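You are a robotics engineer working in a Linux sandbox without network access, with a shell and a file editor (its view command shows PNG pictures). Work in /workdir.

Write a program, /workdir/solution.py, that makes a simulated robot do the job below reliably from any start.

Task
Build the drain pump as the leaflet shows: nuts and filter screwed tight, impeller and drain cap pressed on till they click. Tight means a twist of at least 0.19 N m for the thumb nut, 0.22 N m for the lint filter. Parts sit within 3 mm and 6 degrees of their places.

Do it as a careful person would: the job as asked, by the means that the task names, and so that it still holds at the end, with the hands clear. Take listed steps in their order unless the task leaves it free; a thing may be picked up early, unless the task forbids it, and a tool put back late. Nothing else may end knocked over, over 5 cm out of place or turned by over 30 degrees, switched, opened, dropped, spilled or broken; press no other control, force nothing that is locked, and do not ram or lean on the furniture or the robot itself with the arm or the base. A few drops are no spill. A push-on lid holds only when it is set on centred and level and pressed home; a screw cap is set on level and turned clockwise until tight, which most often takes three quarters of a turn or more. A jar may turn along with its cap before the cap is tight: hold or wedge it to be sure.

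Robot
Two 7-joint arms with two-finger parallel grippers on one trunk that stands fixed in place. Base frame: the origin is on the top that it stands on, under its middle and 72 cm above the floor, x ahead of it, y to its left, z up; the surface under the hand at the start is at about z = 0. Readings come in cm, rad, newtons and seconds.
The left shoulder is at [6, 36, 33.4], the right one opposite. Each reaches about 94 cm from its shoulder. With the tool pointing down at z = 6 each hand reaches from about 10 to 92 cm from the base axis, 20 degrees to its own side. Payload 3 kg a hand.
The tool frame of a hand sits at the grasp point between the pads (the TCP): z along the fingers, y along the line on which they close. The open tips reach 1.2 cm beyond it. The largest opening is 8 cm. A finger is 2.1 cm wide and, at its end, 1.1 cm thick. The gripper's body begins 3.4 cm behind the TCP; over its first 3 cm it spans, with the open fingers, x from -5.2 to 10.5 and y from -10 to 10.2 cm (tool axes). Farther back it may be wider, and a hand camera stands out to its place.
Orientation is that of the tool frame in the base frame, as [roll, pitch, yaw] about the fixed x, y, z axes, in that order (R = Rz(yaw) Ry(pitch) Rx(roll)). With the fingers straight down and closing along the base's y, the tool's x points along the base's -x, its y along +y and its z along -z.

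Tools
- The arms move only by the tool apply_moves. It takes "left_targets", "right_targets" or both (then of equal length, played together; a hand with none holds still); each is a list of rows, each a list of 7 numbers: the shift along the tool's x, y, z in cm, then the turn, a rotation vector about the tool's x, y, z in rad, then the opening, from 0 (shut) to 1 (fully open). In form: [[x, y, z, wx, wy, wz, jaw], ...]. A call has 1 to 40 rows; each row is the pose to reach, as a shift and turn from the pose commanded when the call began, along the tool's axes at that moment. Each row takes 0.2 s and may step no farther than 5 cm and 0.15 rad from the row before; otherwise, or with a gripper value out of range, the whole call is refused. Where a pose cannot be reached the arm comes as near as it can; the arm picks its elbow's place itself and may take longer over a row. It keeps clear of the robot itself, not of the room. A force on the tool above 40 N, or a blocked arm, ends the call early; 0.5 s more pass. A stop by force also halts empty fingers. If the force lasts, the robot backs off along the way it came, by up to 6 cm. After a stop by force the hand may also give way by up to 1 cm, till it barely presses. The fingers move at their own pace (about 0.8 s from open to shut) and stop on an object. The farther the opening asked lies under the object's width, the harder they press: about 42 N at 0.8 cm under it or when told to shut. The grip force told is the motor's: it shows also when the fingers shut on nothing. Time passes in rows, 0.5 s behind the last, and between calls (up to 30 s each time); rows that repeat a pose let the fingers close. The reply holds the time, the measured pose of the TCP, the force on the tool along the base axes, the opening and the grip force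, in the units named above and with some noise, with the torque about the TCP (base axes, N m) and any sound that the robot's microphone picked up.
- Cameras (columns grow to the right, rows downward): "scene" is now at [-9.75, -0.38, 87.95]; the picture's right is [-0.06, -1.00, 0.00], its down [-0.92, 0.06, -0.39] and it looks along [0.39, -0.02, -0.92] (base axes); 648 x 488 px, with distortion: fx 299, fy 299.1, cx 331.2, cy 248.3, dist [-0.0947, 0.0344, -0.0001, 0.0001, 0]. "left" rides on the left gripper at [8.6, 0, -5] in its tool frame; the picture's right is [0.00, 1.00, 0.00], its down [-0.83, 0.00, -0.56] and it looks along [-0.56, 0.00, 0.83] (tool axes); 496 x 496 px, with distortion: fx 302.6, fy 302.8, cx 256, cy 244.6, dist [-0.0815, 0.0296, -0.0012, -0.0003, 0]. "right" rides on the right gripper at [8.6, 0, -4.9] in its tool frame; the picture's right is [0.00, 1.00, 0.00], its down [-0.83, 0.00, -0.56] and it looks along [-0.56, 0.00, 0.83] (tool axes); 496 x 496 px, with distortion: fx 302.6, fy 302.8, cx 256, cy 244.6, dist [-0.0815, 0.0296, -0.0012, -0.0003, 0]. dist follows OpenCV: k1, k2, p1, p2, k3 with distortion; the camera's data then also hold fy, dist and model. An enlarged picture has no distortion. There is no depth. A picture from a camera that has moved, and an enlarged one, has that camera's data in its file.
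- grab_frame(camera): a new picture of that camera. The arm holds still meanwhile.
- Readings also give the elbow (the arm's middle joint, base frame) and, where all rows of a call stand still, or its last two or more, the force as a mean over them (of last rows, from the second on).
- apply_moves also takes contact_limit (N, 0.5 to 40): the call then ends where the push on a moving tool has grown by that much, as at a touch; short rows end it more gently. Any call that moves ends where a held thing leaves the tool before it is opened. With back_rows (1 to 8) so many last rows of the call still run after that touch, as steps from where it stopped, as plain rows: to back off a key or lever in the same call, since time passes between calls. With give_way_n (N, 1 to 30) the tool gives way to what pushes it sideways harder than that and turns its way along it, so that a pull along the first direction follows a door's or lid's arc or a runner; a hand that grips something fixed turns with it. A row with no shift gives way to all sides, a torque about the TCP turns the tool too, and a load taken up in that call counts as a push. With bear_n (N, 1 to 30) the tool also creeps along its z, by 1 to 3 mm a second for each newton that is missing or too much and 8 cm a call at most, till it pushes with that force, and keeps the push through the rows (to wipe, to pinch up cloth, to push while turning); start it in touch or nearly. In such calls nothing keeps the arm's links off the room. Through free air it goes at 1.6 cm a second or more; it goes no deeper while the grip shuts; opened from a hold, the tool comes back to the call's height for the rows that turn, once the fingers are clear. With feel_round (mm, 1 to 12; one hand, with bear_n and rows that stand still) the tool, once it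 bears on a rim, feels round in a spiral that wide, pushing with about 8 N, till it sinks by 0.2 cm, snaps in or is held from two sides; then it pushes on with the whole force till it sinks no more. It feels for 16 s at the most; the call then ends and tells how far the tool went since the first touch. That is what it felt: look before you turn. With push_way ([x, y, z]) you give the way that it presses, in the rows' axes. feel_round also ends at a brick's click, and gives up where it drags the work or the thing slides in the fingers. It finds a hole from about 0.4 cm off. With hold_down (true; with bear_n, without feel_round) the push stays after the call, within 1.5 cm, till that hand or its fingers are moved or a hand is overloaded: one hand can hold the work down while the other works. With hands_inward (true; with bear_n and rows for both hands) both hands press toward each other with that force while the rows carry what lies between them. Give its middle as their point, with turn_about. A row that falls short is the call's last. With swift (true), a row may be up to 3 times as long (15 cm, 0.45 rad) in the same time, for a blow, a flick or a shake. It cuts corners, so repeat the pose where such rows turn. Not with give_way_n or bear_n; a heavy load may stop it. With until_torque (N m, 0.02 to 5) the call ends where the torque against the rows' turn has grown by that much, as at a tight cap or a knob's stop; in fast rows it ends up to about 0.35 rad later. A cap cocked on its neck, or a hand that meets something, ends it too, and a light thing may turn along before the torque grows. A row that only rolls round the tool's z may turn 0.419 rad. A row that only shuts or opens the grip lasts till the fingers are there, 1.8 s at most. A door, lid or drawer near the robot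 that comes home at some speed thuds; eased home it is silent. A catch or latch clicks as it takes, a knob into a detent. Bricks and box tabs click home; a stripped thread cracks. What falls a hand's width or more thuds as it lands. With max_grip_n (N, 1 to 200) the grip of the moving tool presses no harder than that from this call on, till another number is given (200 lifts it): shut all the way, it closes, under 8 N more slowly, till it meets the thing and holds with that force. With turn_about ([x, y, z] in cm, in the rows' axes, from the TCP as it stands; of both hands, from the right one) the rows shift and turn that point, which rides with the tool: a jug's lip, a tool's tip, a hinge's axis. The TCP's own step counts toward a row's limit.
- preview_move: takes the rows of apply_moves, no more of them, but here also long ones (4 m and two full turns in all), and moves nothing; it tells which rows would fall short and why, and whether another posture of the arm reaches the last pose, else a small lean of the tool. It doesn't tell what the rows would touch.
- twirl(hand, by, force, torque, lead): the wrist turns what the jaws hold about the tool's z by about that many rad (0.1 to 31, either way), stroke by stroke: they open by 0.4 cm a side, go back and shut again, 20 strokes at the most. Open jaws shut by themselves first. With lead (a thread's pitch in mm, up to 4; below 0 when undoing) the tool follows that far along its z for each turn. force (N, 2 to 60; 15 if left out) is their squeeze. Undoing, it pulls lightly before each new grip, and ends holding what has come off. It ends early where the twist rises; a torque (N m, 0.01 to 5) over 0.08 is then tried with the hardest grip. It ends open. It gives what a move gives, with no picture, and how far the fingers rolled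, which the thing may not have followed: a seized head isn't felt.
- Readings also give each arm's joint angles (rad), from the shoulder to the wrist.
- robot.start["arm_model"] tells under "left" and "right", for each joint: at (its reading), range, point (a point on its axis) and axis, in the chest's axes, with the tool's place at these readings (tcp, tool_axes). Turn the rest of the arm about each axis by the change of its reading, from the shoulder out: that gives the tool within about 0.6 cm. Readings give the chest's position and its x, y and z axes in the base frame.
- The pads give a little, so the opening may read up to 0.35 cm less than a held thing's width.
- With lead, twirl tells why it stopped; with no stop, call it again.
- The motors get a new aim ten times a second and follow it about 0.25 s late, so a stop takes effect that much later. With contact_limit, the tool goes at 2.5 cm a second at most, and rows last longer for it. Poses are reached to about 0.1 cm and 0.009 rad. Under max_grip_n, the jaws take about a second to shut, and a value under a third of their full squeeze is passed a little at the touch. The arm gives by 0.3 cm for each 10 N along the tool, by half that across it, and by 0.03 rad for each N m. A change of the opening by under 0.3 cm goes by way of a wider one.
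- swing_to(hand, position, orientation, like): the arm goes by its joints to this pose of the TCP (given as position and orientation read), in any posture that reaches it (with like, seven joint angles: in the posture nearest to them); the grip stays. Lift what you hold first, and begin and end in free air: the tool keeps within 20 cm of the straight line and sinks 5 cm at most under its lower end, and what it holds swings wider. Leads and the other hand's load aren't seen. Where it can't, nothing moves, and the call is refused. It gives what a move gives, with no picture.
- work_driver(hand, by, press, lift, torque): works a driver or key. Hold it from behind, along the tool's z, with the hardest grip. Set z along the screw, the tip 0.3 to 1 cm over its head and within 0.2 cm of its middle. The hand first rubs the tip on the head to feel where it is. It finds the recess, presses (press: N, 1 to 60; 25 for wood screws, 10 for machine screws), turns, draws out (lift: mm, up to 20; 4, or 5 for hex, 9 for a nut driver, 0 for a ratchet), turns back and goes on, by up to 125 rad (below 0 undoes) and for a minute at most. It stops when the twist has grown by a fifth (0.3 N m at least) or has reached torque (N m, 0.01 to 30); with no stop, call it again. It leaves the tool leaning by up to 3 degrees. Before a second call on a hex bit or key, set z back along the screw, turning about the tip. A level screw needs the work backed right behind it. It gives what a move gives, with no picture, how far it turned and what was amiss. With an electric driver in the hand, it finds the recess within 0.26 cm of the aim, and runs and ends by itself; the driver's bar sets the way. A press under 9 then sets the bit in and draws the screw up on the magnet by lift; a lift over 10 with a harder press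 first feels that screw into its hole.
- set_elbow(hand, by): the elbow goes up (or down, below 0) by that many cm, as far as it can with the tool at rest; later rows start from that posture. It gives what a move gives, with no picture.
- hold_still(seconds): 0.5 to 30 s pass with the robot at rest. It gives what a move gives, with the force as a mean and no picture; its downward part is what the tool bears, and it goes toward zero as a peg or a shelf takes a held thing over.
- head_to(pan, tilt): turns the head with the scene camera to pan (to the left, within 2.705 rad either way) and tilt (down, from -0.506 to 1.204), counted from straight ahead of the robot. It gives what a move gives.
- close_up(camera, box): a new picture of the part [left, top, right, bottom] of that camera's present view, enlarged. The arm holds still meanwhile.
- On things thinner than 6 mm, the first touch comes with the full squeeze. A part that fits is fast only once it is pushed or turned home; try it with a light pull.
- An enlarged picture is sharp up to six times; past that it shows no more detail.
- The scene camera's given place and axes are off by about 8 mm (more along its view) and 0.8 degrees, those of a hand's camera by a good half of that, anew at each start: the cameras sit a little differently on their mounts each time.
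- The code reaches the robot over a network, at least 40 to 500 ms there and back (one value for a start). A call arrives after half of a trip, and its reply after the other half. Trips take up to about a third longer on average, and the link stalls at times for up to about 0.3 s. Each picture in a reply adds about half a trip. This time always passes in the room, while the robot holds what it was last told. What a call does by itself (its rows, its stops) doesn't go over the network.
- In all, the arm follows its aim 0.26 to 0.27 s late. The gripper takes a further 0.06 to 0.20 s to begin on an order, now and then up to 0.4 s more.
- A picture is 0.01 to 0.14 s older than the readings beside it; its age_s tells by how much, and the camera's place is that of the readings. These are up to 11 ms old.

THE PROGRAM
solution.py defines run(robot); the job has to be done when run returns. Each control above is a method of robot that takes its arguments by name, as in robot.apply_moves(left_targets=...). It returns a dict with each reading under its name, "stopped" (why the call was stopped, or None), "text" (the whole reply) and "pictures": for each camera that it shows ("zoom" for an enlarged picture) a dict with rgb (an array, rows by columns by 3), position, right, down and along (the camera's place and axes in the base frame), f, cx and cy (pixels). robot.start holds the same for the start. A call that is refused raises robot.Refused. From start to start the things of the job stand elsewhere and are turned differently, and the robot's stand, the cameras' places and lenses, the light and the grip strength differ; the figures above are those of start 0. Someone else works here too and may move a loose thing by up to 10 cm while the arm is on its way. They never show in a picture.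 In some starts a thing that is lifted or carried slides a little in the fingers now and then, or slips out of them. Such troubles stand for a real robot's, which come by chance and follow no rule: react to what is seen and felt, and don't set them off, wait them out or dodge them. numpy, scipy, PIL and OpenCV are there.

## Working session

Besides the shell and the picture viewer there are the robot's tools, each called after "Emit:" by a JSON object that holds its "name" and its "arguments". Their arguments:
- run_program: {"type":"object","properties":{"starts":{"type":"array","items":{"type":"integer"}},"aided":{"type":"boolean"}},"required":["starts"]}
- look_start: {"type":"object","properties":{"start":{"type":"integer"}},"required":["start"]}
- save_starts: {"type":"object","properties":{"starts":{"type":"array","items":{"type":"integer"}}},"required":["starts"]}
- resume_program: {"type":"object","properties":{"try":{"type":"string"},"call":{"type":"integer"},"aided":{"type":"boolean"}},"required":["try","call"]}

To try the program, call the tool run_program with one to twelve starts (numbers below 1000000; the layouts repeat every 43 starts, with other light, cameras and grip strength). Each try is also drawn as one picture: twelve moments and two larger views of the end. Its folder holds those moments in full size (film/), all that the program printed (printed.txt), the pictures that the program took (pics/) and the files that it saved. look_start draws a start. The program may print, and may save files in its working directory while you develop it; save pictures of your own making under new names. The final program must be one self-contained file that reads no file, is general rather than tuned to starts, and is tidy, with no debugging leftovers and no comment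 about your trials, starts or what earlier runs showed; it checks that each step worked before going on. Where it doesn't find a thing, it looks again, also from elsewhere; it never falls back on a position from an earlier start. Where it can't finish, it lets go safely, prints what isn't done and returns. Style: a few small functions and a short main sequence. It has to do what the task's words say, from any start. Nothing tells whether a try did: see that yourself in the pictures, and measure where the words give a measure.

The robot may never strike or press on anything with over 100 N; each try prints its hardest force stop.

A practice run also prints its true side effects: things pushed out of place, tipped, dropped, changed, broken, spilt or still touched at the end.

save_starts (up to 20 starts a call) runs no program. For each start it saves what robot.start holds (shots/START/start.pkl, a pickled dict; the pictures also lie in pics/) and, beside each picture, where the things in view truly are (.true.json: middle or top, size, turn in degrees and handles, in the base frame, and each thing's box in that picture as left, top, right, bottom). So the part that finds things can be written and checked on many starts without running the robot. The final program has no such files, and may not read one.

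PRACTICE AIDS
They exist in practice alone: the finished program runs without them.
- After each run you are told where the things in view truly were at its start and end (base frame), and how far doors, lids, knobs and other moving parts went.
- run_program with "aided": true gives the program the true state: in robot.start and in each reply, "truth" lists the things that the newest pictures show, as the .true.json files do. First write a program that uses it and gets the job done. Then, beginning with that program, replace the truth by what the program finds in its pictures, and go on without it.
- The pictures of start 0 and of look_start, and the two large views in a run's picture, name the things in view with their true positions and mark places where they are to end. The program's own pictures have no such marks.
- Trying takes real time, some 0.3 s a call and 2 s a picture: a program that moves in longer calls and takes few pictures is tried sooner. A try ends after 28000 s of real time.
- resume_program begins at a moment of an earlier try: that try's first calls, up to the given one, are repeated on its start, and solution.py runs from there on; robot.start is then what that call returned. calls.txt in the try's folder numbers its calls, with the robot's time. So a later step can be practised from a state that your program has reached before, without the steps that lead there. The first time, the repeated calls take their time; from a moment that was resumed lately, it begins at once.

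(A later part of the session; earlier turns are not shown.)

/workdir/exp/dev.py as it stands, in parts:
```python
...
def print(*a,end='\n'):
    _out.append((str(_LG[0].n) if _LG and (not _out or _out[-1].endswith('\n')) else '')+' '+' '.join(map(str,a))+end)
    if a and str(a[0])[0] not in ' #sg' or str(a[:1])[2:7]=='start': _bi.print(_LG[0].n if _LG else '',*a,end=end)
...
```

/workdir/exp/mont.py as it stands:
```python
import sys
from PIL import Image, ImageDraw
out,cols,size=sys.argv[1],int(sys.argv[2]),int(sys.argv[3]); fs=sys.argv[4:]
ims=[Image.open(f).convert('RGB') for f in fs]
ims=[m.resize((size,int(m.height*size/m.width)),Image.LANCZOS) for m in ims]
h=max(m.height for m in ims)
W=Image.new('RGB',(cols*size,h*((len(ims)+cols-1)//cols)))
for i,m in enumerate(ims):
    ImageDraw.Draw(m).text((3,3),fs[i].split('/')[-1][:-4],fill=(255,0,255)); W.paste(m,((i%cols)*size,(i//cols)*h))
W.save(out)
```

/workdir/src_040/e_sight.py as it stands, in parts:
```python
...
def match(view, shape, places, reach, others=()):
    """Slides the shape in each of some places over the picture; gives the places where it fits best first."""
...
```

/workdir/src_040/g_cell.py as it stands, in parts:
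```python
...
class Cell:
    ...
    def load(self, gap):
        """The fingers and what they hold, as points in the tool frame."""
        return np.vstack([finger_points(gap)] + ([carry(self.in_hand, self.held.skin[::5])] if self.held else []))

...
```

Emit:
{"name": "run_program", "arguments": {"starts": [314,315,318,319,320,328,338,343]}}

```text
start 314: the program ran to its end; ended at 1748 s after 619 calls; force stops 0; side effects: none; picture: runs/041_start314/film.png
truly, at the start (base frame, cm): magnet rotor middle [17.0, 23.3, 3.5], turned 74.0 degrees; brass bearing middle [33.0, 34.1, 1.0], turned 70.0 degrees; shaft seal middle [16.4, -16.0, 0.5], turned -50.0 degrees; red housing seal middle [33.5, 23.5, 2.0], turned -90.0 degrees; pump housing middle [38.2, -14.0, 5.1], turned -90.0 degrees; green filter seal middle [40.9, 27.0, 2.0], turned -90.0 degrees; thumb nut middle [17.8, 16.6, 1.2], turned -44.0 degrees; thumb nut middle [19.1, -6.0, 1.2], turned 47.0 degrees; impeller middle [27.5, -10.8, 2.0], turned 134.0 degrees; lint filter middle [15.1, 3.7, 2.8], turned 100.0 degrees; drain cap middle [15.6, -21.7, 1.0], turned 69.0 degrees; pump leaflet middle [60.8, -7.2, 13.3], turned -90.0 degrees; pump motor middle [31.7, 2.0, 8.7], turned -90.0 degrees; blue work board middle [32.5, 2.0, 1.0], turned -90.0 degrees
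truly, at the end (base frame, cm): pump housing middle [30.0, 1.6, 11.7], turned -92.0 degrees; thumb nut middle [30.0, 6.3, 16.3], turned 174.0 degrees; thumb nut middle [29.6, -2.9, 16.3], turned -149.0 degrees; lint filter middle [29.7, 1.7, 15.5], turned 99.0 degrees; drain cap middle [26.3, -1.5, 11.9], turned -94.0 degrees
truly, parts that move: door lever turns from 0 (shut) to 40 (open) degrees: -0 at the start, -0 to -0 on the way, -0 at the end
81 rotor: in, +0.2 mm from its seat
96 Trying again: the bearing slipped out of the fingers
121 Trying again: the bearing is not where it was just seen
178 bearing: in, +0.5 mm from its seat
279 impeller: clicked home, +0.6 mm from its seat
322 red seal: in, -0.0 mm from its seat
347 housing: in, +0.2 mm from its seat
376 left nut: tight, -0.4 mm from its seat
411 right nut: tight, -0.1 mm from its seat
429 left nut: tight, +0.1 mm from its seat
581 filter: tight, -0.1 mm from its seat
613 drain cap: clicked home, +0.1 mm from its seat
613 The pump is built.
619 calls 619 clock 1748.1 real 2471 cpu 434

start 315: the program ran to its end; ended at 1620 s after 563 calls; force stops 0; side effects: none; picture: runs/041_start315/film.png
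truly, at the start (base frame, cm): magnet rotor middle [28.4, 30.7, 4.5], turned -47.0 degrees; brass bearing middle [18.4, -1.5, 0.8], turned 79.0 degrees; shaft seal middle [45.5, 2.4, 1.1], turned 28.0 degrees; red housing seal middle [33.5, 23.5, 2.0], turned -90.0 degrees; pump housing middle [38.2, -14.0, 5.1], turned -90.0 degrees; green filter seal middle [40.9, 27.0, 2.0], turned -90.0 degrees; thumb nut middle [37.8, -24.6, 2.2], turned -57.0 degrees; thumb nut middle [20.1, 7.4, 2.2], turned 100.0 degrees; impeller middle [21.9, 15.8, 2.0], turned -166.0 degrees; lint filter middle [20.7, -31.7, 3.6], turned 140.0 degrees; drain cap middle [43.3, -26.0, 2.0], turned -90.0 degrees; pump leaflet middle [61.3, -4.4, 13.3], turned -90.0 degrees; pump motor middle [31.7, 2.0, 8.7], turned -90.0 degrees; blue work board middle [32.5, 2.0, 1.0], turned -90.0 degrees
truly, at the end (base frame, cm): shaft seal middle [30.1, 1.9, 8.7], turned 141.0 degrees; pump housing middle [30.4, 2.0, 11.6], turned -93.0 degrees; thumb nut middle [30.3, 6.5, 16.3], turned -60.0 degrees; thumb nut middle [29.9, -2.7, 16.3], turned 60.0 degrees; lint filter middle [30.2, 2.0, 15.5], turned 131.0 degrees; drain cap middle [26.7, -1.2, 11.9], turned -58.0 degrees
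truly, parts that move: door lever turns from 0 (shut) to 40 (open) degrees: -0 at the start, -0 to -0 on the way, -0 at the end
87 rotor: in, +0.3 mm from its seat
119 bearing: in, +0.1 mm from its seat
220 impeller: clicked home, +0.9 mm from its seat
255 red seal: in, +0.0 mm from its seat
287 housing: in, -0.3 mm from its seat
330 left nut: tight, -0.7 mm from its seat
372 right nut: tight, -0.8 mm from its seat
388 left nut: tight, -0.6 mm from its seat
520 filter: tight, +0.6 mm from its seat
558 drain cap: clicked home, +0.2 mm from its seat
558 The pump is built.
563 calls 563 clock 1619.8 real 2326 cpu 319

start 318: the program ran to its end; ended at 1479 s after 654 calls; force stops 0; side effects: none; picture: runs/041_start318/film.png
truly, at the start (base frame, cm): magnet rotor middle [48.0, 31.5, 3.5], turned -178.0 degrees; brass bearing middle [22.3, 12.8, 1.8], turned 137.0 degrees; shaft seal middle [13.8, -15.8, 0.5], turned 160.0 degrees; red housing seal middle [33.5, 23.5, 2.0], turned -90.0 degrees; pump housing middle [38.2, -14.0, 5.1], turned -90.0 degrees; green filter seal middle [40.9, 27.0, 2.0], turned -90.0 degrees; thumb nut middle [15.2, -7.1, 1.2], turned -87.0 degrees; thumb nut middle [13.4, -12.6, 1.3], turned 60.0 degrees; impeller middle [41.4, 19.6, 2.0], turned -178.0 degrees; lint filter middle [36.7, -25.5, 4.6], turned -115.0 degrees; drain cap middle [44.6, -4.7, 2.0], turned -115.0 degrees; pump leaflet middle [59.3, -4.4, 13.3], turned -88.0 degrees; pump motor middle [31.7, 2.0, 8.7], turned -90.0 degrees; blue work board middle [32.5, 2.0, 1.0], turned -90.0 degrees
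truly, at the end (base frame, cm): magnet rotor middle [30.3, 2.0, 6.7], turned -148.0 degrees; pump housing middle [30.7, 2.0, 11.6], turned -90.0 degrees; green filter seal middle [30.6, 2.0, 15.3], turned -148.0 degrees; thumb nut middle [30.4, 6.6, 16.3], turned -29.0 degrees; thumb nut middle [30.3, -2.6, 16.3], turned 83.0 degrees; lint filter middle [30.4, 2.0, 15.5], turned -120.0 degrees; drain cap middle [27.1, -1.2, 11.9], turned 113.0 degrees
truly, parts that move: door lever turns from 0 (shut) to 40 (open) degrees: -0 at the start, -0 to -0 on the way, -0 at the end
84 rotor: in, +0.7 mm from its seat
123 bearing: in, +0.3 mm from its seat
210 impeller: clicked home, +1.5 mm from its seat
254 red seal: in, +0.4 mm from its seat
287 housing: in, +0.2 mm from its seat
344 left nut: tight, -0.5 mm from its seat
454 right nut: tight, -0.1 mm from its seat
486 left nut: tight, -0.4 mm from its seat
593 filter: tight, +0.6 mm from its seat
649 drain cap: clicked home, +0.1 mm from its seat
649 The pump is built.
654 calls 654 clock 1479.1 real 2192 cpu 321

start 319: the program ran to its end; ended at 1893 s after 683 calls; force stops 0; side effects: none; picture: runs/041_start319/film.png
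truly, at the start (base frame, cm): magnet rotor middle [16.8, 11.8, 3.5], turned 125.0 degrees; brass bearing middle [41.3, -7.0, 1.8], turned -111.0 degrees; shaft seal middle [20.6, -0.3, 1.5], turned -166.0 degrees; red housing seal middle [33.5, 23.5, 2.0], turned -90.0 degrees; pump housing middle [31.2, -20.9, 5.1], turned -102.0 degrees; green filter seal middle [40.9, 27.0, 2.0], turned -90.0 degrees; thumb nut middle [17.0, -17.9, 1.2], turned 66.0 degrees; thumb nut middle [21.0, 10.9, 2.2], turned -88.0 degrees; impeller middle [18.2, 6.0, 1.5], turned 93.0 degrees; lint filter middle [16.7, -10.5, 3.6], turned 85.0 degrees; drain cap middle [42.0, 5.4, 2.0], turned -108.0 degrees; pump leaflet middle [58.1, 2.4, 13.3], turned -87.0 degrees; pump motor middle [31.7, 2.0, 8.7], turned -90.0 degrees; blue work board middle [32.5, 2.0, 1.0], turned -90.0 degrees
truly, at the end (base frame, cm): red housing seal middle [30.1, 1.7, 7.4], turned -153.0 degrees; pump housing middle [30.3, 1.7, 11.6], turned -93.0 degrees; green filter seal middle [30.0, 1.7, 15.3], turned -25.0 degrees; thumb nut middle [30.4, 6.4, 16.3], turned 12.0 degrees; thumb nut middle [29.8, -2.8, 16.3], turned -105.0 degrees; lint filter middle [30.0, 1.7, 15.5], turned 111.0 degrees; drain cap middle [26.5, -1.4, 11.9], turned 78.0 degrees
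truly, parts that move: door lever turns from 0 (shut) to 40 (open) degrees: -0 at the start, -0 to -0 on the way, -0 at the end
84 rotor: in, +0.2 mm from its seat
115 bearing: in, +0.5 mm from its seat
206 impeller: clicked home, +1.0 mm from its seat
235 red seal: in, -0.4 mm from its seat
272 housing: in, -0.3 mm from its seat
305 left nut: tight, -0.5 mm from its seat
495 right nut: tight, -0.5 mm from its seat
522 left nut: tight, -0.0 mm from its seat
629 filter: tight, +0.3 mm from its seat
678 drain cap: clicked home, +0.1 mm from its seat
678 The pump is built.
683 calls 683 clock 1892.6 real 2636 cpu 219

start 320: the program ran to its end; ended at 1684 s after 632 calls; force stops 1, the hardest at 40 N; side effects: none; picture: runs/041_start320/film.png
truly, at the start (base frame, cm): magnet rotor middle [15.3, 18.3, 3.5], turned 161.0 degrees; brass bearing middle [45.1, 44.2, 1.0], turned 104.0 degrees; shaft seal middle [23.0, 15.8, 1.5], turned 103.0 degrees; red housing seal middle [33.5, 33.5, 2.0], turned -90.0 degrees; pump housing middle [35.8, -7.5, 5.1], turned 103.0 degrees; green filter seal middle [40.9, 37.0, 2.0], turned -90.0 degrees; thumb nut middle [14.5, -16.5, 1.2], turned 13.0 degrees; thumb nut middle [17.9, 6.3, 1.2], turned -45.0 degrees; impeller middle [25.7, 24.3, 2.0], turned 113.0 degrees; lint filter middle [39.3, -23.6, 2.8], turned 175.0 degrees; drain cap middle [16.1, -0.6, 1.0], turned 134.0 degrees; pump leaflet middle [61.6, 17.0, 13.3], turned -90.0 degrees; pump motor middle [31.7, 12.0, 8.7], turned -90.0 degrees
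truly, at the end (base frame, cm): brass bearing middle [30.4, 11.9, 7.4], turned 11.0 degrees; pump housing middle [30.6, 11.9, 11.6], turned -91.0 degrees; green filter seal middle [30.4, 11.9, 15.3], turned 132.0 degrees; thumb nut middle [30.3, 7.3, 16.3], turned 82.0 degrees; thumb nut middle [30.5, 16.5, 16.3], turned -141.0 degrees; lint filter middle [30.3, 11.9, 15.5], turned 10.0 degrees; drain cap middle [26.9, 8.7, 11.9], turned 63.0 degrees
81 rotor: in, -0.1 mm from its seat
141 bearing: in, +0.3 mm from its seat
216 impeller: clicked home, +0.9 mm from its seat
250 red seal: in, +0.0 mm from its seat
285 housing: in, +0.9 mm from its seat
325 left nut: tight, -0.6 mm from its seat
415 right nut: tight, -0.2 mm from its seat
435 left nut: tight, -0.3 mm from its seat
554 filter: tight, +0.2 mm from its seat
626 drain cap: clicked home, +0.0 mm from its seat
626 The pump is built.
632 calls 632 clock 1684.2 real 2388 cpu 299

start 328: the program ran to its end; ended at 1968 s after 635 calls; force stops 0; side effects: none; picture: runs/041_start328/film.png
truly, at the start (base frame, cm): magnet rotor middle [49.5, 27.1, 3.5], turned -77.0 degrees; brass bearing middle [24.2, 31.1, 1.8], turned -179.0 degrees; shaft seal middle [18.9, 21.7, 0.9], turned 40.0 degrees; red housing seal middle [33.5, 23.5, 2.0], turned -90.0 degrees; pump housing middle [40.8, -19.3, 5.1], turned 93.0 degrees; green filter seal middle [40.9, 27.0, 2.0], turned -90.0 degrees; thumb nut middle [44.1, 6.5, 2.2], turned -5.0 degrees; thumb nut middle [22.9, 6.8, 2.2], turned -94.0 degrees; impeller middle [16.6, 6.9, 1.0], turned 42.0 degrees; lint filter middle [19.1, -33.2, 2.8], turned -1.0 degrees; drain cap middle [27.0, -17.6, 2.0], turned -73.0 degrees; pump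 leaflet middle [61.2, -4.8, 13.3], turned -92.0 degrees; pump motor middle [31.7, 2.0, 8.7], turned -90.0 degrees; blue work board middle [32.5, 2.0, 1.0], turned -90.0 degrees
truly, at the end (base frame, cm): magnet rotor middle [30.2, 2.7, 6.7], turned 0.0 degrees; pump housing middle [30.4, 2.6, 11.6], turned -94.0 degrees; green filter seal middle [30.2, 2.7, 15.3], turned -17.0 degrees; thumb nut middle [29.9, -1.9, 16.3], turned -16.0 degrees; thumb nut middle [30.5, 7.2, 16.3], turned 123.0 degrees; lint filter middle [30.2, 2.6, 15.5], turned -55.0 degrees; drain cap middle [26.6, -0.4, 11.9], turned -57.0 degrees
truly, parts that move: door lever turns from 0 (shut) to 40 (open) degrees: -0 at the start, -0 to -0 on the way, -0 at the end
71 rotor: in, +0.3 mm from its seat
109 bearing: in, +0.7 mm from its seat
197 impeller: clicked home, +1.1 mm from its seat
225 red seal: in, +0.2 mm from its seat
232 Trying again: the housing is not where it was just seen
300 housing: in, -0.2 mm from its seat
366 left nut: tight, -0.0 mm from its seat
402 Trying again: the right nut is not where it was just seen
474 right nut: tight, -0.4 mm from its seat
494 left nut: tight, -0.7 mm from its seat
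600 filter: tight, +0.2 mm from its seat
629 drain cap: clicked home, +0.0 mm from its seat
629 The pump is built.
635 calls 635 clock 1967.5 real 2974 cpu 629

start 338: the program ran to its end; ended at 1454 s after 577 calls; force stops 0; side effects: none; picture: runs/041_start338/film.png
truly, at the start (base frame, cm): magnet rotor middle [47.4, 31.6, 3.5], turned 163.0 degrees; brass bearing middle [16.7, 9.1, 0.8], turned 58.0 degrees; shaft seal middle [33.7, 38.6, 1.1], turned -8.0 degrees; red housing seal middle [33.5, 28.5, 2.0], turned -90.0 degrees; pump housing middle [39.6, -16.3, 5.1], turned 161.0 degrees; green filter seal middle [40.9, 32.0, 2.0], turned -90.0 degrees; thumb nut middle [29.9, -25.9, 1.2], turned 159.0 degrees; thumb nut middle [20.7, -13.9, 2.2], turned 163.0 degrees; impeller middle [21.0, 26.1, 2.0], turned -113.0 degrees; lint filter middle [17.5, -20.9, 3.6], turned 61.0 degrees; drain cap middle [30.6, -4.0, 2.0], turned -135.0 degrees; pump leaflet middle [60.6, 8.7, 13.3], turned -90.0 degrees; pump motor middle [31.7, 7.0, 8.7], turned -90.0 degrees; blue work board middle [32.5, 7.0, 1.0], turned -90.0 degrees
truly, at the end (base frame, cm): magnet rotor middle [30.3, 7.1, 6.7], turned 132.0 degrees; pump housing middle [30.4, 7.1, 11.7], turned -91.0 degrees; green filter seal middle [30.2, 7.1, 15.3], turned -23.0 degrees; thumb nut middle [30.2, 11.8, 16.3], turned 75.0 degrees; thumb nut middle [30.2, 2.6, 16.3], turned -110.0 degrees; lint filter middle [30.1, 7.1, 15.5], turned 99.0 degrees; drain cap middle [26.8, 3.8, 11.9], turned -164.0 degrees
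74 rotor: in, +0.3 mm from its seat
111 bearing: in, +0.1 mm from its seat
179 Trying again: the impeller is not where it was just seen
259 impeller: clicked home, +1.1 mm from its seat
289 red seal: in, -0.1 mm from its seat
319 housing: in, -0.4 mm from its seat
365 left nut: tight, -0.8 mm from its seat
394 right nut: tight, -0.3 mm from its seat
424 left nut: tight, -0.1 mm from its seat
535 filter: tight, +0.3 mm from its seat
571 drain cap: clicked home, +0.1 mm from its seat
571 The pump is built.
577 calls 577 clock 1453.6 real 2306 cpu 381

start 343: the program ran to its end; ended at 1595 s after 604 calls; force stops 0; side effects: none; picture: runs/041_start343/film.png
truly, at the start (base frame, cm): magnet rotor middle [15.4, 20.4, 3.5], turned 152.0 degrees; brass bearing middle [27.8, 17.3, 1.8], turned 47.0 degrees; shaft seal middle [18.5, 15.2, 0.5], turned -117.0 degrees; red housing seal middle [33.5, 23.5, 2.0], turned -90.0 degrees; pump housing middle [17.3, -21.6, 4.6], turned -100.0 degrees; green filter seal middle [40.9, 27.0, 2.0], turned -90.0 degrees; thumb nut middle [27.3, -27.2, 2.2], turned 147.0 degrees; thumb nut middle [41.7, 8.3, 2.2], turned 134.0 degrees; impeller middle [37.4, 36.3, 1.0], turned -42.0 degrees; lint filter middle [15.2, 1.1, 3.6], turned 67.0 degrees; drain cap middle [28.2, -31.6, 1.0], turned 154.0 degrees; pump leaflet middle [58.6, 3.1, 13.3], turned -94.0 degrees
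truly, at the end (base frame, cm): pump housing middle [30.6, 2.0, 11.6], turned -92.0 degrees; thumb nut middle [30.5, 6.6, 16.3], turned 93.0 degrees; thumb nut middle [30.3, -2.6, 16.3], turned 96.0 degrees; lint filter middle [30.4, 2.0, 15.5], turned 73.0 degrees; drain cap middle [27.0, -1.2, 11.9], turned -69.0 degrees
truly, parts that move: door lever turns from 0 (shut) to 40 (open) degrees: -0 at the start, -0 to -0 on the way, -0 at the end
84 rotor: in, +0.4 mm from its seat
92 Trying again: the bearing is not where it was just seen
144 bearing: in, +0.5 mm from its seat
223 impeller: clicked home, +0.7 mm from its seat
256 red seal: in, +0.6 mm from its seat
292 Trying again: the fingers have met something at the housing
348 housing: in, +0.4 mm from its seat
384 left nut: tight, -0.1 mm from its seat
446 right nut: tight, -0.1 mm from its seat
466 left nut: tight, -0.2 mm from its seat
565 filter: tight, +0.3 mm from its seat
598 drain cap: clicked home, +0.1 mm from its seat
598 The pump is built.
604 calls 604 clock 1594.8 real 2621 cpu 609
```

```bash
cd /workdir; ls runs/041_start320/film | tr '\n' ' '; cat exp/lg.py; python3 - <<'E'
import pickle,glob
for d in sorted(glob.glob('runs/041_*')):
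    L=[e for e in pickle.load(open(d+'/log.pkl','rb'))[1:] if e[0]!='note']
    for i,(n,kw,r) in enumerate(L):
        s=r.get('stopped') or ''
        if 'passed its limit' in s or 'blocked' in s or r.get('heard') and any(k in str(r.get('heard')) for k in('thud','crack','pop')): print(d[-3:],i+1,n,s[:110],r.get('heard'))
E
for d in runs/041_*; do echo $d; grep -E "set up|pull" $d/out.txt | tr -s ' ' | tr '\n' ';'; echo; done; sed -n '/ housing t/,/housing held/p' runs/041_start343/out.txt | cut -c1-140
```

```text
00_0s.png 01_34s.png 02_78s.png 03_171s.png 04_240s.png 05_333s.png 06_460s.png 07_700s.png 08_926s.png 09_1226s.png 10_1432s.png 11_1684s.png """python3 exp/lg.py RUN from to : compact log"""
import sys,pickle,glob,numpy as np
d=glob.glob(f'/workdir/runs/{sys.argv[1]}*')[0]; L=pickle.load(open(d+'/log.pkl','rb'))
a,b=int(sys.argv[2]),int(sys.argv[3]); n=0
for e in L:
    if e[0]=='note' and e[1][0]=='state': n=e[1][2]['n']; break
    n-=0
k=None
for name,kw,r in L[1:]:
    if name=='note':
        if kw[0]=='state': k=kw[2]['n']; 
        if k is not None and a<=k<=b: print('--',kw[0],kw[1] if kw[0]=='state' else '')
        continue
    k=(k or 0)+1
    if not a<=k<=b: continue
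    s=kw.get('hand') or ('left' if 'left_targets' in kw else 'right' if 'right_targets' in kw else None)
    o={x:y for x,y in kw.items() if x not in('left_targets','right_targets','hand','position','orientation','like','box')}
    if 'refused' in r: print(k,name,'REFUSED',r['refused'][:150]); continue
    if s: print(k,name[:5],s[0],len(kw.get(s+'_targets',[])),r['clock'],r[s+'_position'],np.round(np.degrees(r[s+'_orientation'])).astype(int).tolist(),'F',r[s+'_force'],'g',r[s+'_finger_gap'],('q',np.round(r[s+'_joint angles'],2).tolist()) if len(sys.argv)>4 else '',o or '',(r['stopped'] or '')[-90:])
    else: print(k,name,o)
320 452 apply_moves stopped in row 12 (right hand): the force on the tool passed its limit at 40 N (the readings are from after th None
runs/041_start314
236 set up [ 35.98 -35.96 1.36] 0 0.31;473 set up [ 35.99 -17.96 5.04] 37 -0.05;503 set up [ 36.04 -17.89 4.63] 2 -0.11;
runs/041_start315
139 set up [42.1 19.84 1.46] 2 -0.14;446 set up [ 34.03 -18.04 4.59] 0 -0.11;
runs/041_start318
307 set up [ 42.05 -11.95 2.22] 0 -0.08;374 set up [ 31.81 -12.04 2.4 ] 42 -0.08;394 set up [ 24.11 -14.06 2.05] 71 -0.12;416 set up [ 26.02 -12.15 2.45] 21 -0.03;610 set up [ 39.87 -15.91 1.99] 0 -0.11;
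runs/041_start319
166 set up [23.99 20.11 2.15] 0 -0.08;643 set up [ 35.94 -18.05 1.97] 0 -0.13;
runs/041_start320
104 set up [42.07 30. 1.95] 0 0.05;341 set up [38.12 -6. 2.43] 104 -0.15;363 set up [37.87 -6.08 2.2 ] 0 -0.10;452 set up [34.04 -7.97 1.98] 0 -0.07;497 set up [ 35.93 -10.01 4.68] 0 -0.03;570 set up [26.01 -7.91 2.2 ] 104 -0.07;590 set up [26.03 -7.96 2.11] 14 -0.17;
runs/041_start328
125 set up [24. 21.88 1.57] 0 -0.08;270 set up [46.08 43.94 4.06] 0 -0.10;328 set up [ 35.99 -16.12 2.19] 0 -0.11;396 set up [ 36.02 -16.04 3.79] 76 -0.10;535 set up [ 35.96 -16.09 4.88] 7 -0.02;
runs/041_start338
134 set up [44.04 43.88 0.56] 0 0.01;219 set up [26.19 22.14 1.99] 0 -0.06;
runs/041_start343
312 set up [ 34.1 -16.12 5.14] 0 -0.02;
256 # 256 housing t 456.4
263    candidate 0.04 [31.85 -4.15  6.06] 0
263    candidate 0.00 [33.55  4.52  5.04] 3
263    candidate 0.00 [31.7   6.13  4.94] 83
263    candidate -0.04 [31.72 -0.5   6.03] 110
273    candidate 0.50 [ 16.72 -21.65   4.3 ] 7
280    far 0.37 [ 16.72 -21.94   4.1 ] 7
285    far 0.64 [ 17.1  -21.54   4.55] 12
290    near 0.67 [ 17.1  -21.53   4.54] 12 left
292 Trying again: the fingers have met something at the housing
297    refind 0.67 [30.53  2.01  1.  ] -0.27
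300    far 0.67 [ 17.09 -21.54   4.51] 12
303    near 0.68 [ 17.1  -21.51   4.56] 12 left
307    gap 2.01 6.7 False
312    set up [ 34.1  -16.12   5.14] 0 -0.02
319    far 0.66 [ 34.1  -16.01   5.06] 0
323    near 0.65 [ 34.11 -16.     5.06] 0 left
328    gap 5.76 5.8 False
329 # 329 housing held t 713.9
```

```bash
cd /workdir && python3 - <<'E'
from PIL import Image
import glob
ims=[]
for d in sorted(glob.glob('runs/041_*')):
    f=sorted(glob.glob(d+'/pics/*.png'),key=lambda f:int(f.split('/')[-1].split('_')[0]))
    ims.append(f[-2])
print(' '.join(ims)); open('/tmp/l.txt','w').write(' '.join(ims))
E
python3 exp/mont.py /tmp/m.png 4 400 $(cat /tmp/l.txt)
```

```text
runs/041_start314/pics/669_zoom.png runs/041_start315/pics/609_zoom.png runs/041_start318/pics/699_zoom.png runs/041_start319/pics/731_zoom.png runs/041_start320/pics/682_zoom.png runs/041_start328/pics/686_zoom.png runs/041_start338/pics/622_zoom.png runs/041_start343/pics/655_zoom.png
```

View /tmp/m.png

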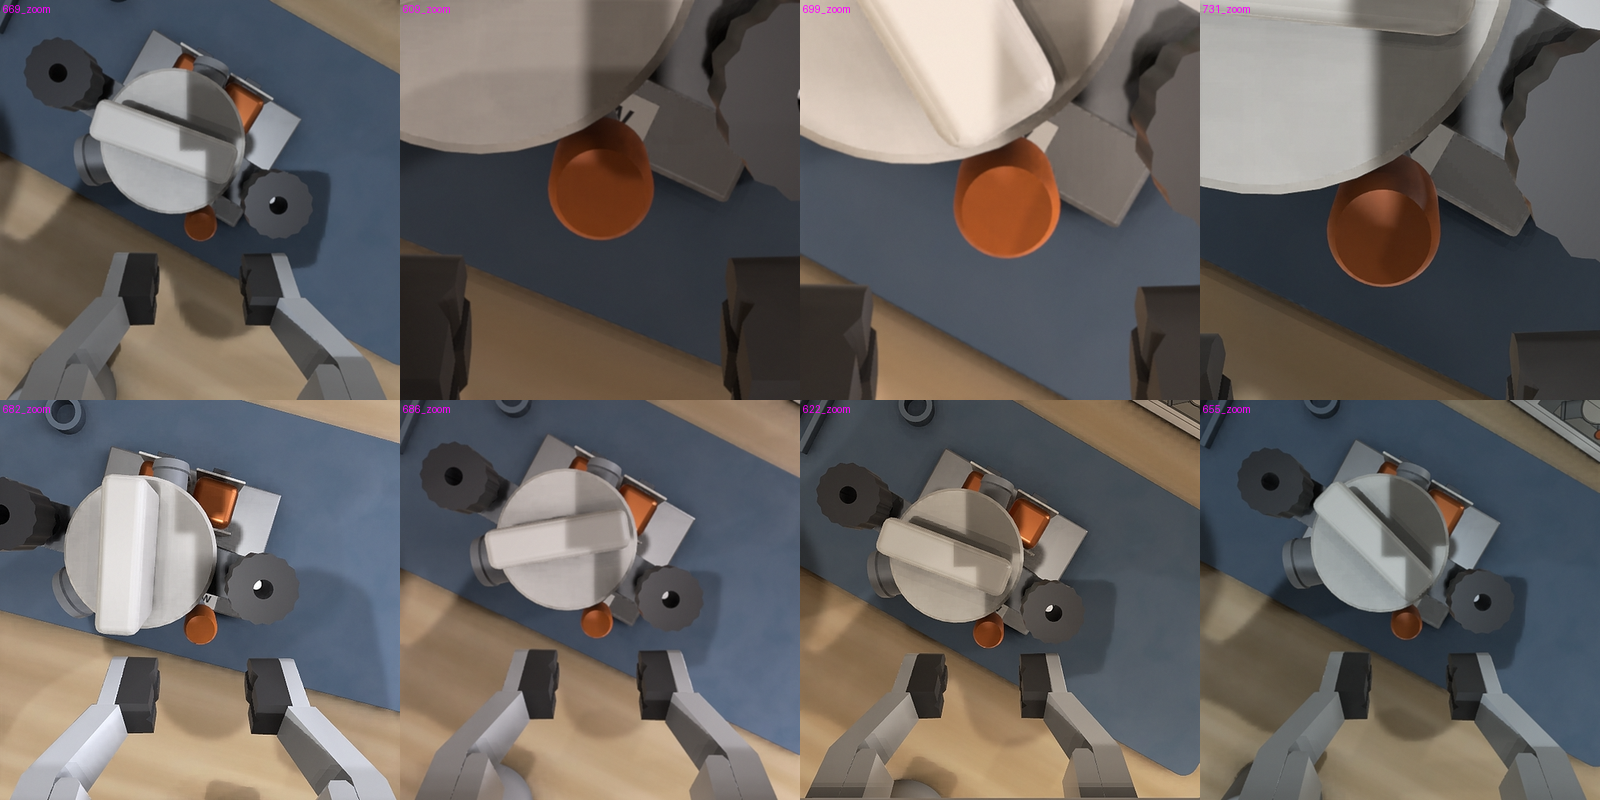

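```bash
cd /workdir && python3 exp/lg.py 041_start320 436 458 q | cut -c1-260; awk '$1>=435 && $1<=500' runs/041_start320/out.txt | cut -c1-120; echo; python3 exp/lg.py 041_start343 286 293 | cut -c1-240
```

```text
436 swing r 0 1282.4 [37.34, 36.25, 16.49] [180, 15, -165] F [-1.0, -0.4, -0.1] g 3.34 ('q', [1.27, 0.87, -0.1, 1.22, -0.16, 0.9, 1.04])  
437 apply r 2 1283.4 [37.37, 36.36, 16.51] [-180, 15, -164] F [0.1, -0.3, 0.4] g 3.34 ('q', [1.27, 0.88, -0.1, 1.21, -0.17, 0.91, 1.03])  
438 close_up {'camera': 'right'}
439 apply r 1 1289.3 [37.36, 36.36, 16.51] [-180, 15, -165] F [0.4, -0.5, 0.3] g 7.0 ('q', [1.27, 0.88, -0.1, 1.21, -0.17, 0.91, 1.03])  
440 apply r 3 1290.7 [40.56, 36.67, 8.92] [-180, 10, -165] F [0.0, 0.0, 0.4] g 7.0 ('q', [1.18, 1.11, -0.05, 0.96, -0.1, 0.96, 0.95])  
441 apply r 3 1291.9 [40.31, 36.89, 5.65] [180, 9, -165] F [-0.4, 0.3, -0.5] g 7.0 ('q', [1.18, 1.19, -0.05, 0.91, -0.1, 0.94, 0.96])  
442 close_up {'camera': 'right'}
443 apply r 1 1293.9 [40.82, 36.97, 3.47] [-180, 9, -165] F [0.5, -0.7, 0.4] g 7.0 ('q', [1.17, 1.28, -0.05, 0.81, -0.1, 0.97, 0.95]) {'contact_limit': 8} 
444 apply r 5 1295.5 [40.89, 36.96, 2.39] [180, 9, -165] F [0.7, 1.1, -0.1] g 7.0 ('q', [1.17, 1.29, -0.04, 0.8, -0.09, 0.95, 0.95]) {'contact_limit': 5} 
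445 apply r 2 1296.5 [40.88, 36.97, 2.41] [180, 9, -165] F [-0.3, -0.5, 0.5] g 7.0 ('q', [1.17, 1.29, -0.04, 0.8, -0.09, 0.95, 0.95])  
446 apply r 1 1298.3 [40.87, 36.95, 2.39] [180, 9, -165] F [0.2, 0.6, -0.2] g 5.52 ('q', [1.17, 1.29, -0.04, 0.81, -0.1, 0.94, 0.94])  
447 apply r 2 1299.4 [40.86, 36.92, 4.84] [180, 9, -165] F [0.5, 0.9, -1.1] g 5.52 ('q', [1.17, 1.23, -0.04, 0.86, -0.1, 0.96, 0.94])  
448 apply r 4 1308.2 [40.87, 36.97, 14.99] [180, 9, -165] F [0.1, 0.3, -0.5] g 5.52 ('q', [1.17, 1.04, -0.04, 0.93, -0.1, 1.07, 0.92])  
449 swing r 0 1311.1 [43.54, 17.67, 17.88] [174, 5, -97] F [0.3, 0.9, -0.1] g 5.52 ('q', [0.83, 0.49, 0.12, 1.81, 0.11, 0.83, -0.6])  
450 swing r 0 1314.1 [34.09, -8.06, 15.0] [180, 9, -30] F [0.4, 0.3, 0.4] g 5.52 ('q', [0.54, -0.07, 0.22, 2.7, 0.3, 0.58, -2.12])  
451 apply r 5 1315.7 [34.14, -8.0, 5.45] [-180, 9, -30] F [-0.5, -0.2, -0.1] g 5.52 ('q', [0.53, 0.24, 0.24, 2.68, 0.34, 0.28, -2.19])  
452 apply r 12 1318.7 [34.13, -8.02, 2.37] [180, 9, -30] F [0.4, 1.3, 0.4] g 5.52 ('q', [0.54, 0.35, 0.23, 2.65, 0.33, 0.21, -2.18]) {'contact_limit': 3} at 40 N (the readings are from after the stop); the commanded pose is now the measured one
453 apply r 1 1320.3 [34.13, -8.02, 2.36] [180, 9, -30] F [0.6, -0.4, -0.4] g 6.54 ('q', [0.54, 0.35, 0.23, 2.65, 0.33, 0.21, -2.18])  
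454 apply r 3 1321.5 [34.12, -8.08, 6.44] [180, 9, -30] F [-0.4, 0.0, -0.3] g 6.54 ('q', [0.53, 0.21, 0.24, 2.68, 0.32, 0.32, -2.16])  
455 swing r 0 1324.7 [34.08, -8.02, 16.93] [-180, 0, -15] F [0.6, 0.0, 0.2] g 6.54 ('q', [0.77, -0.15, 0.02, 2.73, 0.01, 0.56, -2.1])  
456 apply r 2 1325.7 [33.97, -7.92, 17.03] [-180, 0, -15] F [0.3, 0.5, -0.1] g 6.54 ('q', [0.77, -0.15, 0.02, 2.73, 0.01, 0.56, -2.1])  
457 close_up {'camera': 'right'}
458 swing r 0 1329.3 [34.17, -7.99, 5.37] [180, 0, -10] F [-0.1, 0.3, 0.4] g 6.54 ('q', [0.76, 0.24, 0.02, 2.71, -0.04, 0.2, -2.16])  
435    motor 0.49 [-0.   -0.01 -0.  ] -1.26  sits 0.74 [ 0.07  4.67 14.07] t0.2
435    RESULT left nut True -0.03
435 left nut: tight, -0.3 mm from its seat
435 # 435 green seal t 1274.1
438    far 0.93 [40.98 36.96  2.  ] 0
442    near 0.94 [40.98 36.97  2.  ] 0 right
446    gap 5.52 5.8 False
452    set up [34.04 -7.97  1.98] 0 -0.07
457    far 0.72 [34.16 -8.05  1.2 ] 0
460    near 0.87 [34.13 -8.03  1.2 ] 0 right
465    gap 5.63 5.8 False
466 # 466 green seal held t 1339.1
470    held 0.93 [-0.08  0.01  0.02] [-0.02 -0.02  0.  ]
471    motor 0.55 [ 0.    0.04 -0.  ] -1.27  guide 0.67 [-0.01 -0.01  6.6 ] 
473    held 0.92 [-0.05  0.02 -0.07] [-0.05 -0.02 -0.  ]
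474    motor 0.51 [0.   0.03 0.  ] -1.33  guide 0.66 [-0.  -0.   6.6] 
479    down 0.18 [ 0.03  0.02 14.28] t0.3
479 # 479 green seal in t 1355.7
483    motor 0.51 [ 0.01  0.08 -0.  ] -1.33  sits 0.81 [ 0.01 -0.   14.12] t1.2
483    RESULT green seal True 0.02
483 green seal: in, +0.2 mm from its seat
483 # 483 filter t 1358.7
486    far 0.69 [ 39.32 -23.56   2.8 ] 74
489    near 0.63 [ 39.3  -23.56   2.82] 74 right
492    gap 5.65 5.8 False
497    set up [ 35.93 -10.01   4.68] 0 -0.03

286 apply l 3 595.0 [25.29, -26.37, 24.06] [-180, -40, 150] F [0.1, -0.5, -0.7] g 6.96   
287 swing l 0 596.9 [22.34, -23.44, 23.26] [178, -16, 120] F [0.2, -0.2, 0.5] g 6.96   
288 swing l 0 598.7 [17.93, -16.97, 23.98] [169, -2, 79] F [0.2, -0.1, -0.3] g 6.96   
289 apply l 6 600.5 [15.69, -21.44, 11.5] [169, -2, 79] F [-0.4, 0.2, 0.0] g 6.96   
290 close_up {'camera': 'left'}
291 apply l 1 603.1 [16.28, -21.51, 8.59] [169, -2, 79] F [0.5, 0.1, 0.3] g 6.96  {'contact_limit': 8} 
292 apply l 5 604.5 [16.28, -21.49, 8.3] [169, -2, 79] F [-0.4, 0.5, -0.8] g 6.96  {'contact_limit': 5} 
293 apply l 1 605.6 [16.29, -21.49, 8.34] [169, -2, 79] F [-0.4, 0.4, 0.3] g 7.81   
```

```bash
cd /workdir && python3 - <<'E'
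import pickle,glob,re
for d in sorted(glob.glob('runs/041_*')):
    cur=None; res={}
    for l in open(d+'/out.txt'):
        m=re.match(r'\d+ # \d+ (.*?) t ',l)
        if m and not m.group(1).endswith((' held',' in')): cur=m.group(1)+('2' if m.group(1) in res else ''); res.setdefault(cur,[0,0])
        if ' nudge ' in l:
            v=re.findall(r'\[([^\]]*)\]',l); res[cur][0]=max(res[cur][0],abs(float(v[1].split(',')[2])))
        if ' twirl ' in l and 'rose to the torque' in l: res[cur][1]+=1
    print(d[-3:],{k:v for k,v in res.items() if 'nut' in k or 'filter' in k})
E
grep -h twirl runs/041_start319/out.txt | cut -c1-170; sed -n '/right nut t/,/right nut held/p' runs/041_start319/out.txt | cut -c1-120; sed -n '/right nut held/,/right nut: /p' runs/041_start319/out.txt | cut -c1-150 | head -70
```

```text
314 {'left nut': [0, 1], 'right nut': [0, 1], 'left nut2': [0.28, 0], 'filter': [0.32, 0]}
315 {'left nut': [0, 1], 'right nut': [0, 1], 'left nut2': [0.41, 0], 'filter': [0.41, 0]}
318 {'left nut': [0, 1], 'right nut': [0, 1], 'left nut2': [0.32, 0], 'filter': [0.36, 0]}
319 {'left nut': [0, 1], 'right nut': [0.24, 0], 'left nut2': [0.28, 0], 'filter': [0.31, 0]}
320 {'left nut': [0, 1], 'right nut': [0.29, 0], 'left nut2': [0.27, 0], 'filter': [0.41, 0]}
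328 {'left nut': [0, 1], 'right nut': [0, 1], 'left nut2': [0.29, 0], 'filter': [0.35, 0]}
338 {'left nut': [0, 1], 'right nut': [0, 1], 'left nut2': [0.3, 0], 'filter': [0.32, 0]}
343 {'left nut': [0, 1], 'right nut': [0, 1], 'left nut2': [0.48, 0], 'filter': [0.38, 0]}
298    twirl 17.91 12.008 5 3.81 None 
299    twirl 17.64 12.008 5 3.83 None 
300    twirl 17.38 12.008 5 3.8 None 
301    twirl 17.21 6.336 5 3.79 None the twist at the wrist rose to the torque asked for
337    twirl 17.98 12.008 5 3.78 None 
338    twirl 17.73 12.008 5 3.79 None 
339    twirl 17.55 8.011 7 3.73 None it turns too hard, or the strokes slip, at about 0.23 N m
368    twirl 17.50 12.008 5 3.73 None 
369    twirl 17.50 3.054 4 3.78 None it turns too hard, or the strokes slip, at about 0.23 N m
408    twirl 17.50 12.008 5 3.8 None 
409    twirl 17.53 3.229 4 3.87 None it turns too hard, or the strokes slip, at about 0.23 N m
445    twirl 17.58 12.008 5 3.82 None 
446    twirl 17.57 12.008 5 3.79 None 
447    twirl 17.56 12.008 5 3.77 None 
448    twirl 17.58 12.008 5 3.71 None 
449    twirl 17.50 10.664 6 3.78 None 
450    twirl 17.48 12.008 6 3.7 None 
305 # 305 right nut t 691.2
317    far 0.69 [21.04 10.9   2.2 ] 0
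321    near 0.70 [21.03 10.89  2.2 ] 0 right
325    gap 2.39 2.45 False
326 # 326 right nut held t 732.1
326 # 326 right nut held t 732.1
329    held 0.81 [-0.06 -0.    0.  ] [ 0.58  0.7  -0.  ]
330    motor 0.43 [ 0.04 -0.13  0.  ] 0.54  
332    held 0.79 [-0.02  0.01  0.03] [-0.1  -0.04 -0.  ]
333    motor 0.44 [ 0.05 -0.13  0.  ] 0.65  
335    down 1.06 [ 0.11 -4.66 15.17] t0.1
336    felt 0.50 [ 0.15 -4.79 14.61] t0.3 it sank and bears again, or is held from two sides
336 # 336 right nut in t 746.2
337    twirl 17.98 12.008 5 3.78 None 
338    twirl 17.73 12.008 5 3.79 None 
339    twirl 17.55 8.011 7 3.73 None it turns too hard, or the strokes slip, at about 0.23 N m
343    motor 0.59 [ 0.04 -0.2  -0.  ] 0.44  sits 0.69 [ 0.06 -4.57 14.1 ] t0.4
354    nudge 17.57 q7 -0.08 [0.6, 0.0, 0.0] [-0.02, -0.02, 0.06] None 
355    nudge 17.57 q7 -0.05 [0.0, -0.2, 0.5] [0.03, -0.06, 0.1] None 
356    nudge 17.57 q7 -0.02 [0.5, 1.0, -5.1] [0.04, -0.05, 0.05] None 
357    nudge 17.57 q7 0.01 [0.1, 3.7, -4.1] [-0.03, -0.02, 0.08] None 
358    nudge 17.57 q7 0.03 [0.7, 4.5, -4.8] [0.03, 0.01, 0.11] None 
359    nudge 17.57 q7 0.06 [0.0, 0.9, -5.3] [0.04, -0.04, 0.07] None 
360    nudge 17.57 q7 0.09 [-0.2, 0.4, -3.5] [-0.05, -0.03, 0.08] None 
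361    nudge 17.57 q7 0.12 [0.1, 1.2, -4.8] [0.0, -0.02, 0.12] None 
362    nudge 17.57 q7 0.15 [-0.1, -1.4, -4.7] [0.02, -0.05, 0.11] None 
363    nudge 17.57 q7 0.18 [0.3, 4.3, -5.9] [-0.04, 0.06, 0.12] None 
364    nudge 17.57 q7 0.21 [-0.6, 0.2, -6.1] [0.03, 0.06, 0.12] None 
365    nudge 17.57 q7 0.23 [2.1, 3.0, -5.8] [0.0, -0.01, 0.04] None 
366    nudge 17.57 q7 0.27 [-0.5, 0.0, -3.9] [-0.05, -0.03, 0.05] None 
367    nudge 17.57 q7 0.30 [-0.6, -0.7, -3.8] [-0.04, 0.0, 0.1] None 
368    twirl 17.50 12.008 5 3.73 None 
369    twirl 17.50 3.054 4 3.78 None it turns too hard, or the strokes slip, at about 0.23 N m
373    motor 0.57 [-0.01 -0.06 -0.  ] 0.01  sits 0.68 [ 0.05 -4.55 14.09] t0.1
373    RESULT right nut False -0.01
378    refind 0.57 [30.36  1.96  1.  ] -0.09
382    motor 0.48 [-0.02  0.01 -0.  ] -0.11  sits 0.67 [ 0.04 -4.6  14.06] t0.7
394    nudge 17.50 q7 -3.22 [0.0, 0.2, -0.6] [0.03, 0.01, 0.16] None 
395    nudge 17.50 q7 -3.19 [-0.4, 1.1, 0.2] [-0.08, 0.02, 0.1] None 
396    nudge 17.50 q7 -3.16 [-1.6, -0.1, 2.4] [-0.05, -0.02, 0.21] None 
397    nudge 17.51 q7 -3.13 [-0.6, 0.7, 1.4] [-0.02, 0.0, 0.16] None 
398    nudge 17.51 q7 -3.10 [-1.3, -0.6, 2.0] [-0.14, -0.12, 0.12] None 
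399    nudge 17.51 q7 -3.07 [-1.3, -1.7, 3.3] [-0.12, -0.03, 0.08] None 
400    nudge 17.51 q7 -3.04 [0.7, 1.0, 0.0] [0.09, 0.09, 0.1] None 
401    nudge 17.52 q7 -3.01 [0.3, 2.6, -0.3] [-0.08, 0.0, 0.08] None 
402    nudge 17.52 q7 -2.98 [-3.8, -4.1, 6.4] [-0.09, -0.08, 0.08] None 
403    nudge 17.52 q7 -2.96 [0.2, -0.5, -0.1] [-0.02, -0.09, 0.14] None 
404    nudge 17.52 q7 -2.92 [-0.8, -0.3, -0.1] [0.01, -0.03, 0.14] None 
405    nudge 17.52 q7 -2.89 [0.3, 0.7, -0.5] [0.01, 0.01, 0.09] None 
406    nudge 17.52 q7 -2.86 [-0.2, -0.1, -0.4] [0.0, 0.0, 0.01] None 
407    nudge 17.52 q7 -2.84 [0.0, 0.3, 0.3] [0.01, -0.09, 0.02] None 
408    twirl 17.50 12.008 5 3.8 None 
409    twirl 17.53 3.229 4 3.87 None it turns too hard, or the strokes slip, at about 0.23 N m
413    motor 0.56 [-0.03 -0.08 -0.  ] -0.42  sits 0.68 [ 0.06 -4.53 14.09] t0.2
413    RESULT right nut False -0.01
419    refind 0.57 [30.29  1.93  0.99] -0.24
423    motor 0.49 [ 0.02 -0.01 -0.  ] -0.53  sits 0.69 [ 0.05 -4.6  14.07] t0.5
431    nudge 17.62 q7 -3.21 [-3.2, -4.2, 7.5] [-0.13, 0.0, 0.16] None 
432    nudge 17.62 q7 -3.19 [-0.1, -2.8, 2.7] [-0.04, 0.0, 0.11] None 
433    nudge 17.62 q7 -3.16 [0.2, 2.2, 0.3] [0.14, 0.12, 0.18] None 
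434    nudge 17.61 q7 -3.12 [0.0, 0.3, -0.6] [0.06, -0.03, 0.17] None 
435    nudge 17.61 q7 -3.10 [0.2, 0.5, 0.3] [-0.02, 0.0, 0.19] None 
436    nudge 17.61 q7 -3.07 [-1.8, -2.7, 6.2] [-0.09, 0.04, 0.13] None 
437    nudge 17.61 q7 -3.04 [-0.3, 2.8, -0.4] [0.1, -0.05, 0.1] None 
438    nudge 17.61 q7 -3.00 [0.6, 1.6, 0.3] [0.0, -0.11, 0.17] None 
439    nudge 17.61 q7 -2.98 [0.5, -0.3, 0.8] [-0.01, 0.02, 0.14] None 
440    nudge 17.61 q7 -2.94 [0.5, 0.3, -0.2] [-0.02, 0.0, 0.16] None 
441    nudge 17.61 q7 -2.91 [1.5, 2.2, 0.0] [0.06, 0.0, 0.14] None 
442    nudge 17.61 q7 -2.89 [1.1, 1.8, 0.1] [0.01, -0.04, 0.1] None 
443    nudge 17.61 q7 -2.85 [-0.5, 0.9, 0.0] [-0.01, -0.03, 0.12] None 
444    nudge 17.61 q7 -2.82 [1.1, 3.2, -0.5] [0.04, -0.04, 0.05] None 
445    twirl 17.58 12.008 5 3.82 None 
446    twirl 17.57 12.008 5 3.79 None 
447    twirl 17.56 12.008 5 3.77 None 
448    twirl 17.58 12.008 5 3.71 None 
```

```bash
cd /workdir && cat runs/0[34]*/out.txt | grep -h " twirl " | sed 's/.*None //' | sort | uniq -c; grep -l "too hard" runs/0[34]*/out.txt; awk '$1>=450 && $1<=495' runs/041_start319/out.txt | cut -c1-110 | grep -v "nudge.*0\.[01][0-9]*\] None"; sed -n '/right nut held/,/right nut: /p' runs/041_start320/out.txt | cut -c1-130; python3 - <<'E'
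import pickle,glob,numpy as np
for d in sorted(glob.glob('/workdir/runs/041_*')):
    L=[e for e in pickle.load(open(d+'/log.pkl','rb'))[1:] if e[0]!='note']
    gf=[max(r['left_grip_force'],r['right_grip_force']) for n,k,r in L if 'left_grip_force' in r]
    m=[r['left_moment'][2] for n,k,r in L if n=='swing_to' and 'left_moment' in r]
    print(d[-3:],'grip max',np.percentile(gf,95),'moment noise %.3f mean %.3f'%(np.std(m),np.mean(m)))
L=[e for e in pickle.load(open('/workdir/runs/041_start319/log.pkl','rb'))[1:] if e[0]!='note']
print(L[338][2]['text'][-900:])
E
```

```text
    375 
      1 it turns too hard, or the strokes slip, at about 0.19 N m
      3 it turns too hard, or the strokes slip, at about 0.21 N m
      1 it turns too hard, or the strokes slip, at about 0.22 N m
      5 it turns too hard, or the strokes slip, at about 0.23 N m
      1 it turns too hard, or the strokes slip, at about 0.24 N m
      1 the jaws are shut, and hold nothing
    106 the twist at the wrist rose to the torque asked for
runs/032_start105/out.txt
runs/032_start95/out.txt
runs/032_start98/out.txt
runs/033_start147/out.txt
runs/036_start32/out.txt
runs/038_start131/out.txt
runs/041_start319/out.txt
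450    twirl 17.48 12.008 6 3.7 None 
454    motor 0.33 [-0.09 -0.14 -0.  ] -1.39     refind 0.57 [30.07  1.8   0.99] -3.22
458 sits 0.69 [ 0.03 -4.61 14.05] t0.3
458    RESULT right nut False -0.05
462    refind 0.59 [30.06  1.76  0.99] -3.02
466    motor 0.47 [-0.05 -0.03 -0.  ] -3.18  sits 0.61 [ 0.04 -4.56 14.03] t0.9
471    motor 0.47 [ 0.01 -0.02 -0.  ] -3.16  sits 0.64 [ 0.08 -4.54 14.09] t0.5
483    nudge 17.64 q7 -0.14 [0.2, 0.4, 0.6] [-0.02, -0.04, 0.24] None 
486    nudge 17.63 q7 -0.05 [0.3, -0.4, -0.4] [0.09, 0.08, 0.22] None 
495    motor 0.58 [ 0.02  0.   -0.  ] -3.20  sits 0.74 [ 0.08 -4.51 14.05] t0.3
495    RESULT right nut True -0.05
495 right nut: tight, -0.5 mm from its seat
495 # 495 left nut t 1585.3
376 # 376 right nut held t 859.0
380    held 0.79 [ 0.02 -0.03 -0.08] [0.18 0.41 0.  ]
381    motor 0.50 [ 0.05 -0.04  0.  ] 0.33  
383    held 0.77 [ 0.01 -0.02 -0.  ] [-0.13  0.12  0.  ]
384    motor 0.46 [ 0.05 -0.04  0.  ] 0.37  
389    down 0.57 [ 0.06 -4.63 14.67] t0.2
389 # 389 right nut in t 873.9
390    twirl 17.93 12.008 5 3.8 None 
391    twirl 17.67 12.008 6 3.8 None 
392    twirl 17.50 11.432 8 3.72 None 
393    twirl 17.57 12.008 5 3.7 None 
394    twirl 17.61 12.008 5 3.81 None 
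395    twirl 17.50 12.008 5 3.79 None 
399    motor 0.59 [-0.01 -0.21 -0.  ] -1.19  sits 0.72 [ 0.06 -4.55 14.08] t0.5
411    nudge 17.62 q7 0.12 [-1.2, 1.0, 0.2] [0.03, -0.04, 0.29] None 
415    motor 0.58 [-0.  0. -0.] -1.20  sits 0.71 [ 0.06 -4.55 14.08] t0.5
415    RESULT right nut True -0.02
415 right nut: tight, -0.2 mm from its seat
314 grip max 28.3 moment noise 0.021 mean 0.003
315 grip max 42.3 moment noise 0.020 mean 0.004
318 grip max 32.3 moment noise 0.021 mean -0.002
319 grip max 23.3 moment noise 0.023 mean 0.001
320 grip max 44.4 moment noise 0.020 mean -0.002
328 grip max 24.3 moment noise 0.022 mean 0.002
338 grip max 38.205 moment noise 0.022 mean 0.000
343 grip max 37.3 moment noise 0.018 mean -0.004
ck: 905.0
left_position: [-26.28, 68.04, 20.42]
left_orientation: [-3.138, 0.009, -0.782]
left_force: [0.1, 0.9, 0.4]
left_mean force: [-0.04, -0.03, -0.13]
left_moment: [0.02, 0.01, 0.02]
left_finger_gap: 4.78
left_grip_force: 0.0
left_joint angles: [-2.274, -0.077, -0.087, 2.532, -0.005, 0.675, 0.003]
left_elbow: [1.75, 40.11, 65.24]
right_position: [30.35, -2.64, 17.55]
right_orientation: [-3.131, -0.005, -2.066]
right_force: [-1.2, -1.2, -0.2]
right_mean force: [-0.01, 0.13, -0.07]
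right_moment: [0.01, 0.05, 0.0]
right_finger_gap: 3.73
right_grip_force: 0.2
right_joint angles: [0.552, -0.127, 0.405, 2.674, 0.07, 0.588, -0.182]
right_elbow: [7.24, -31.35, 65.53]
chest position: [0.0, 0.0, 33.41]
chest axes: [[1.0, 0.0, 0.0], [0.0, 1.0, 0.0], [0.0, 0.0, 1.0]]
head pan, tilt: [0.0, 1.164]
fingers rolled: 8.011
strokes: 7
stopped: it turns too hard, or the strokes slip, at about 0.23 N m
```

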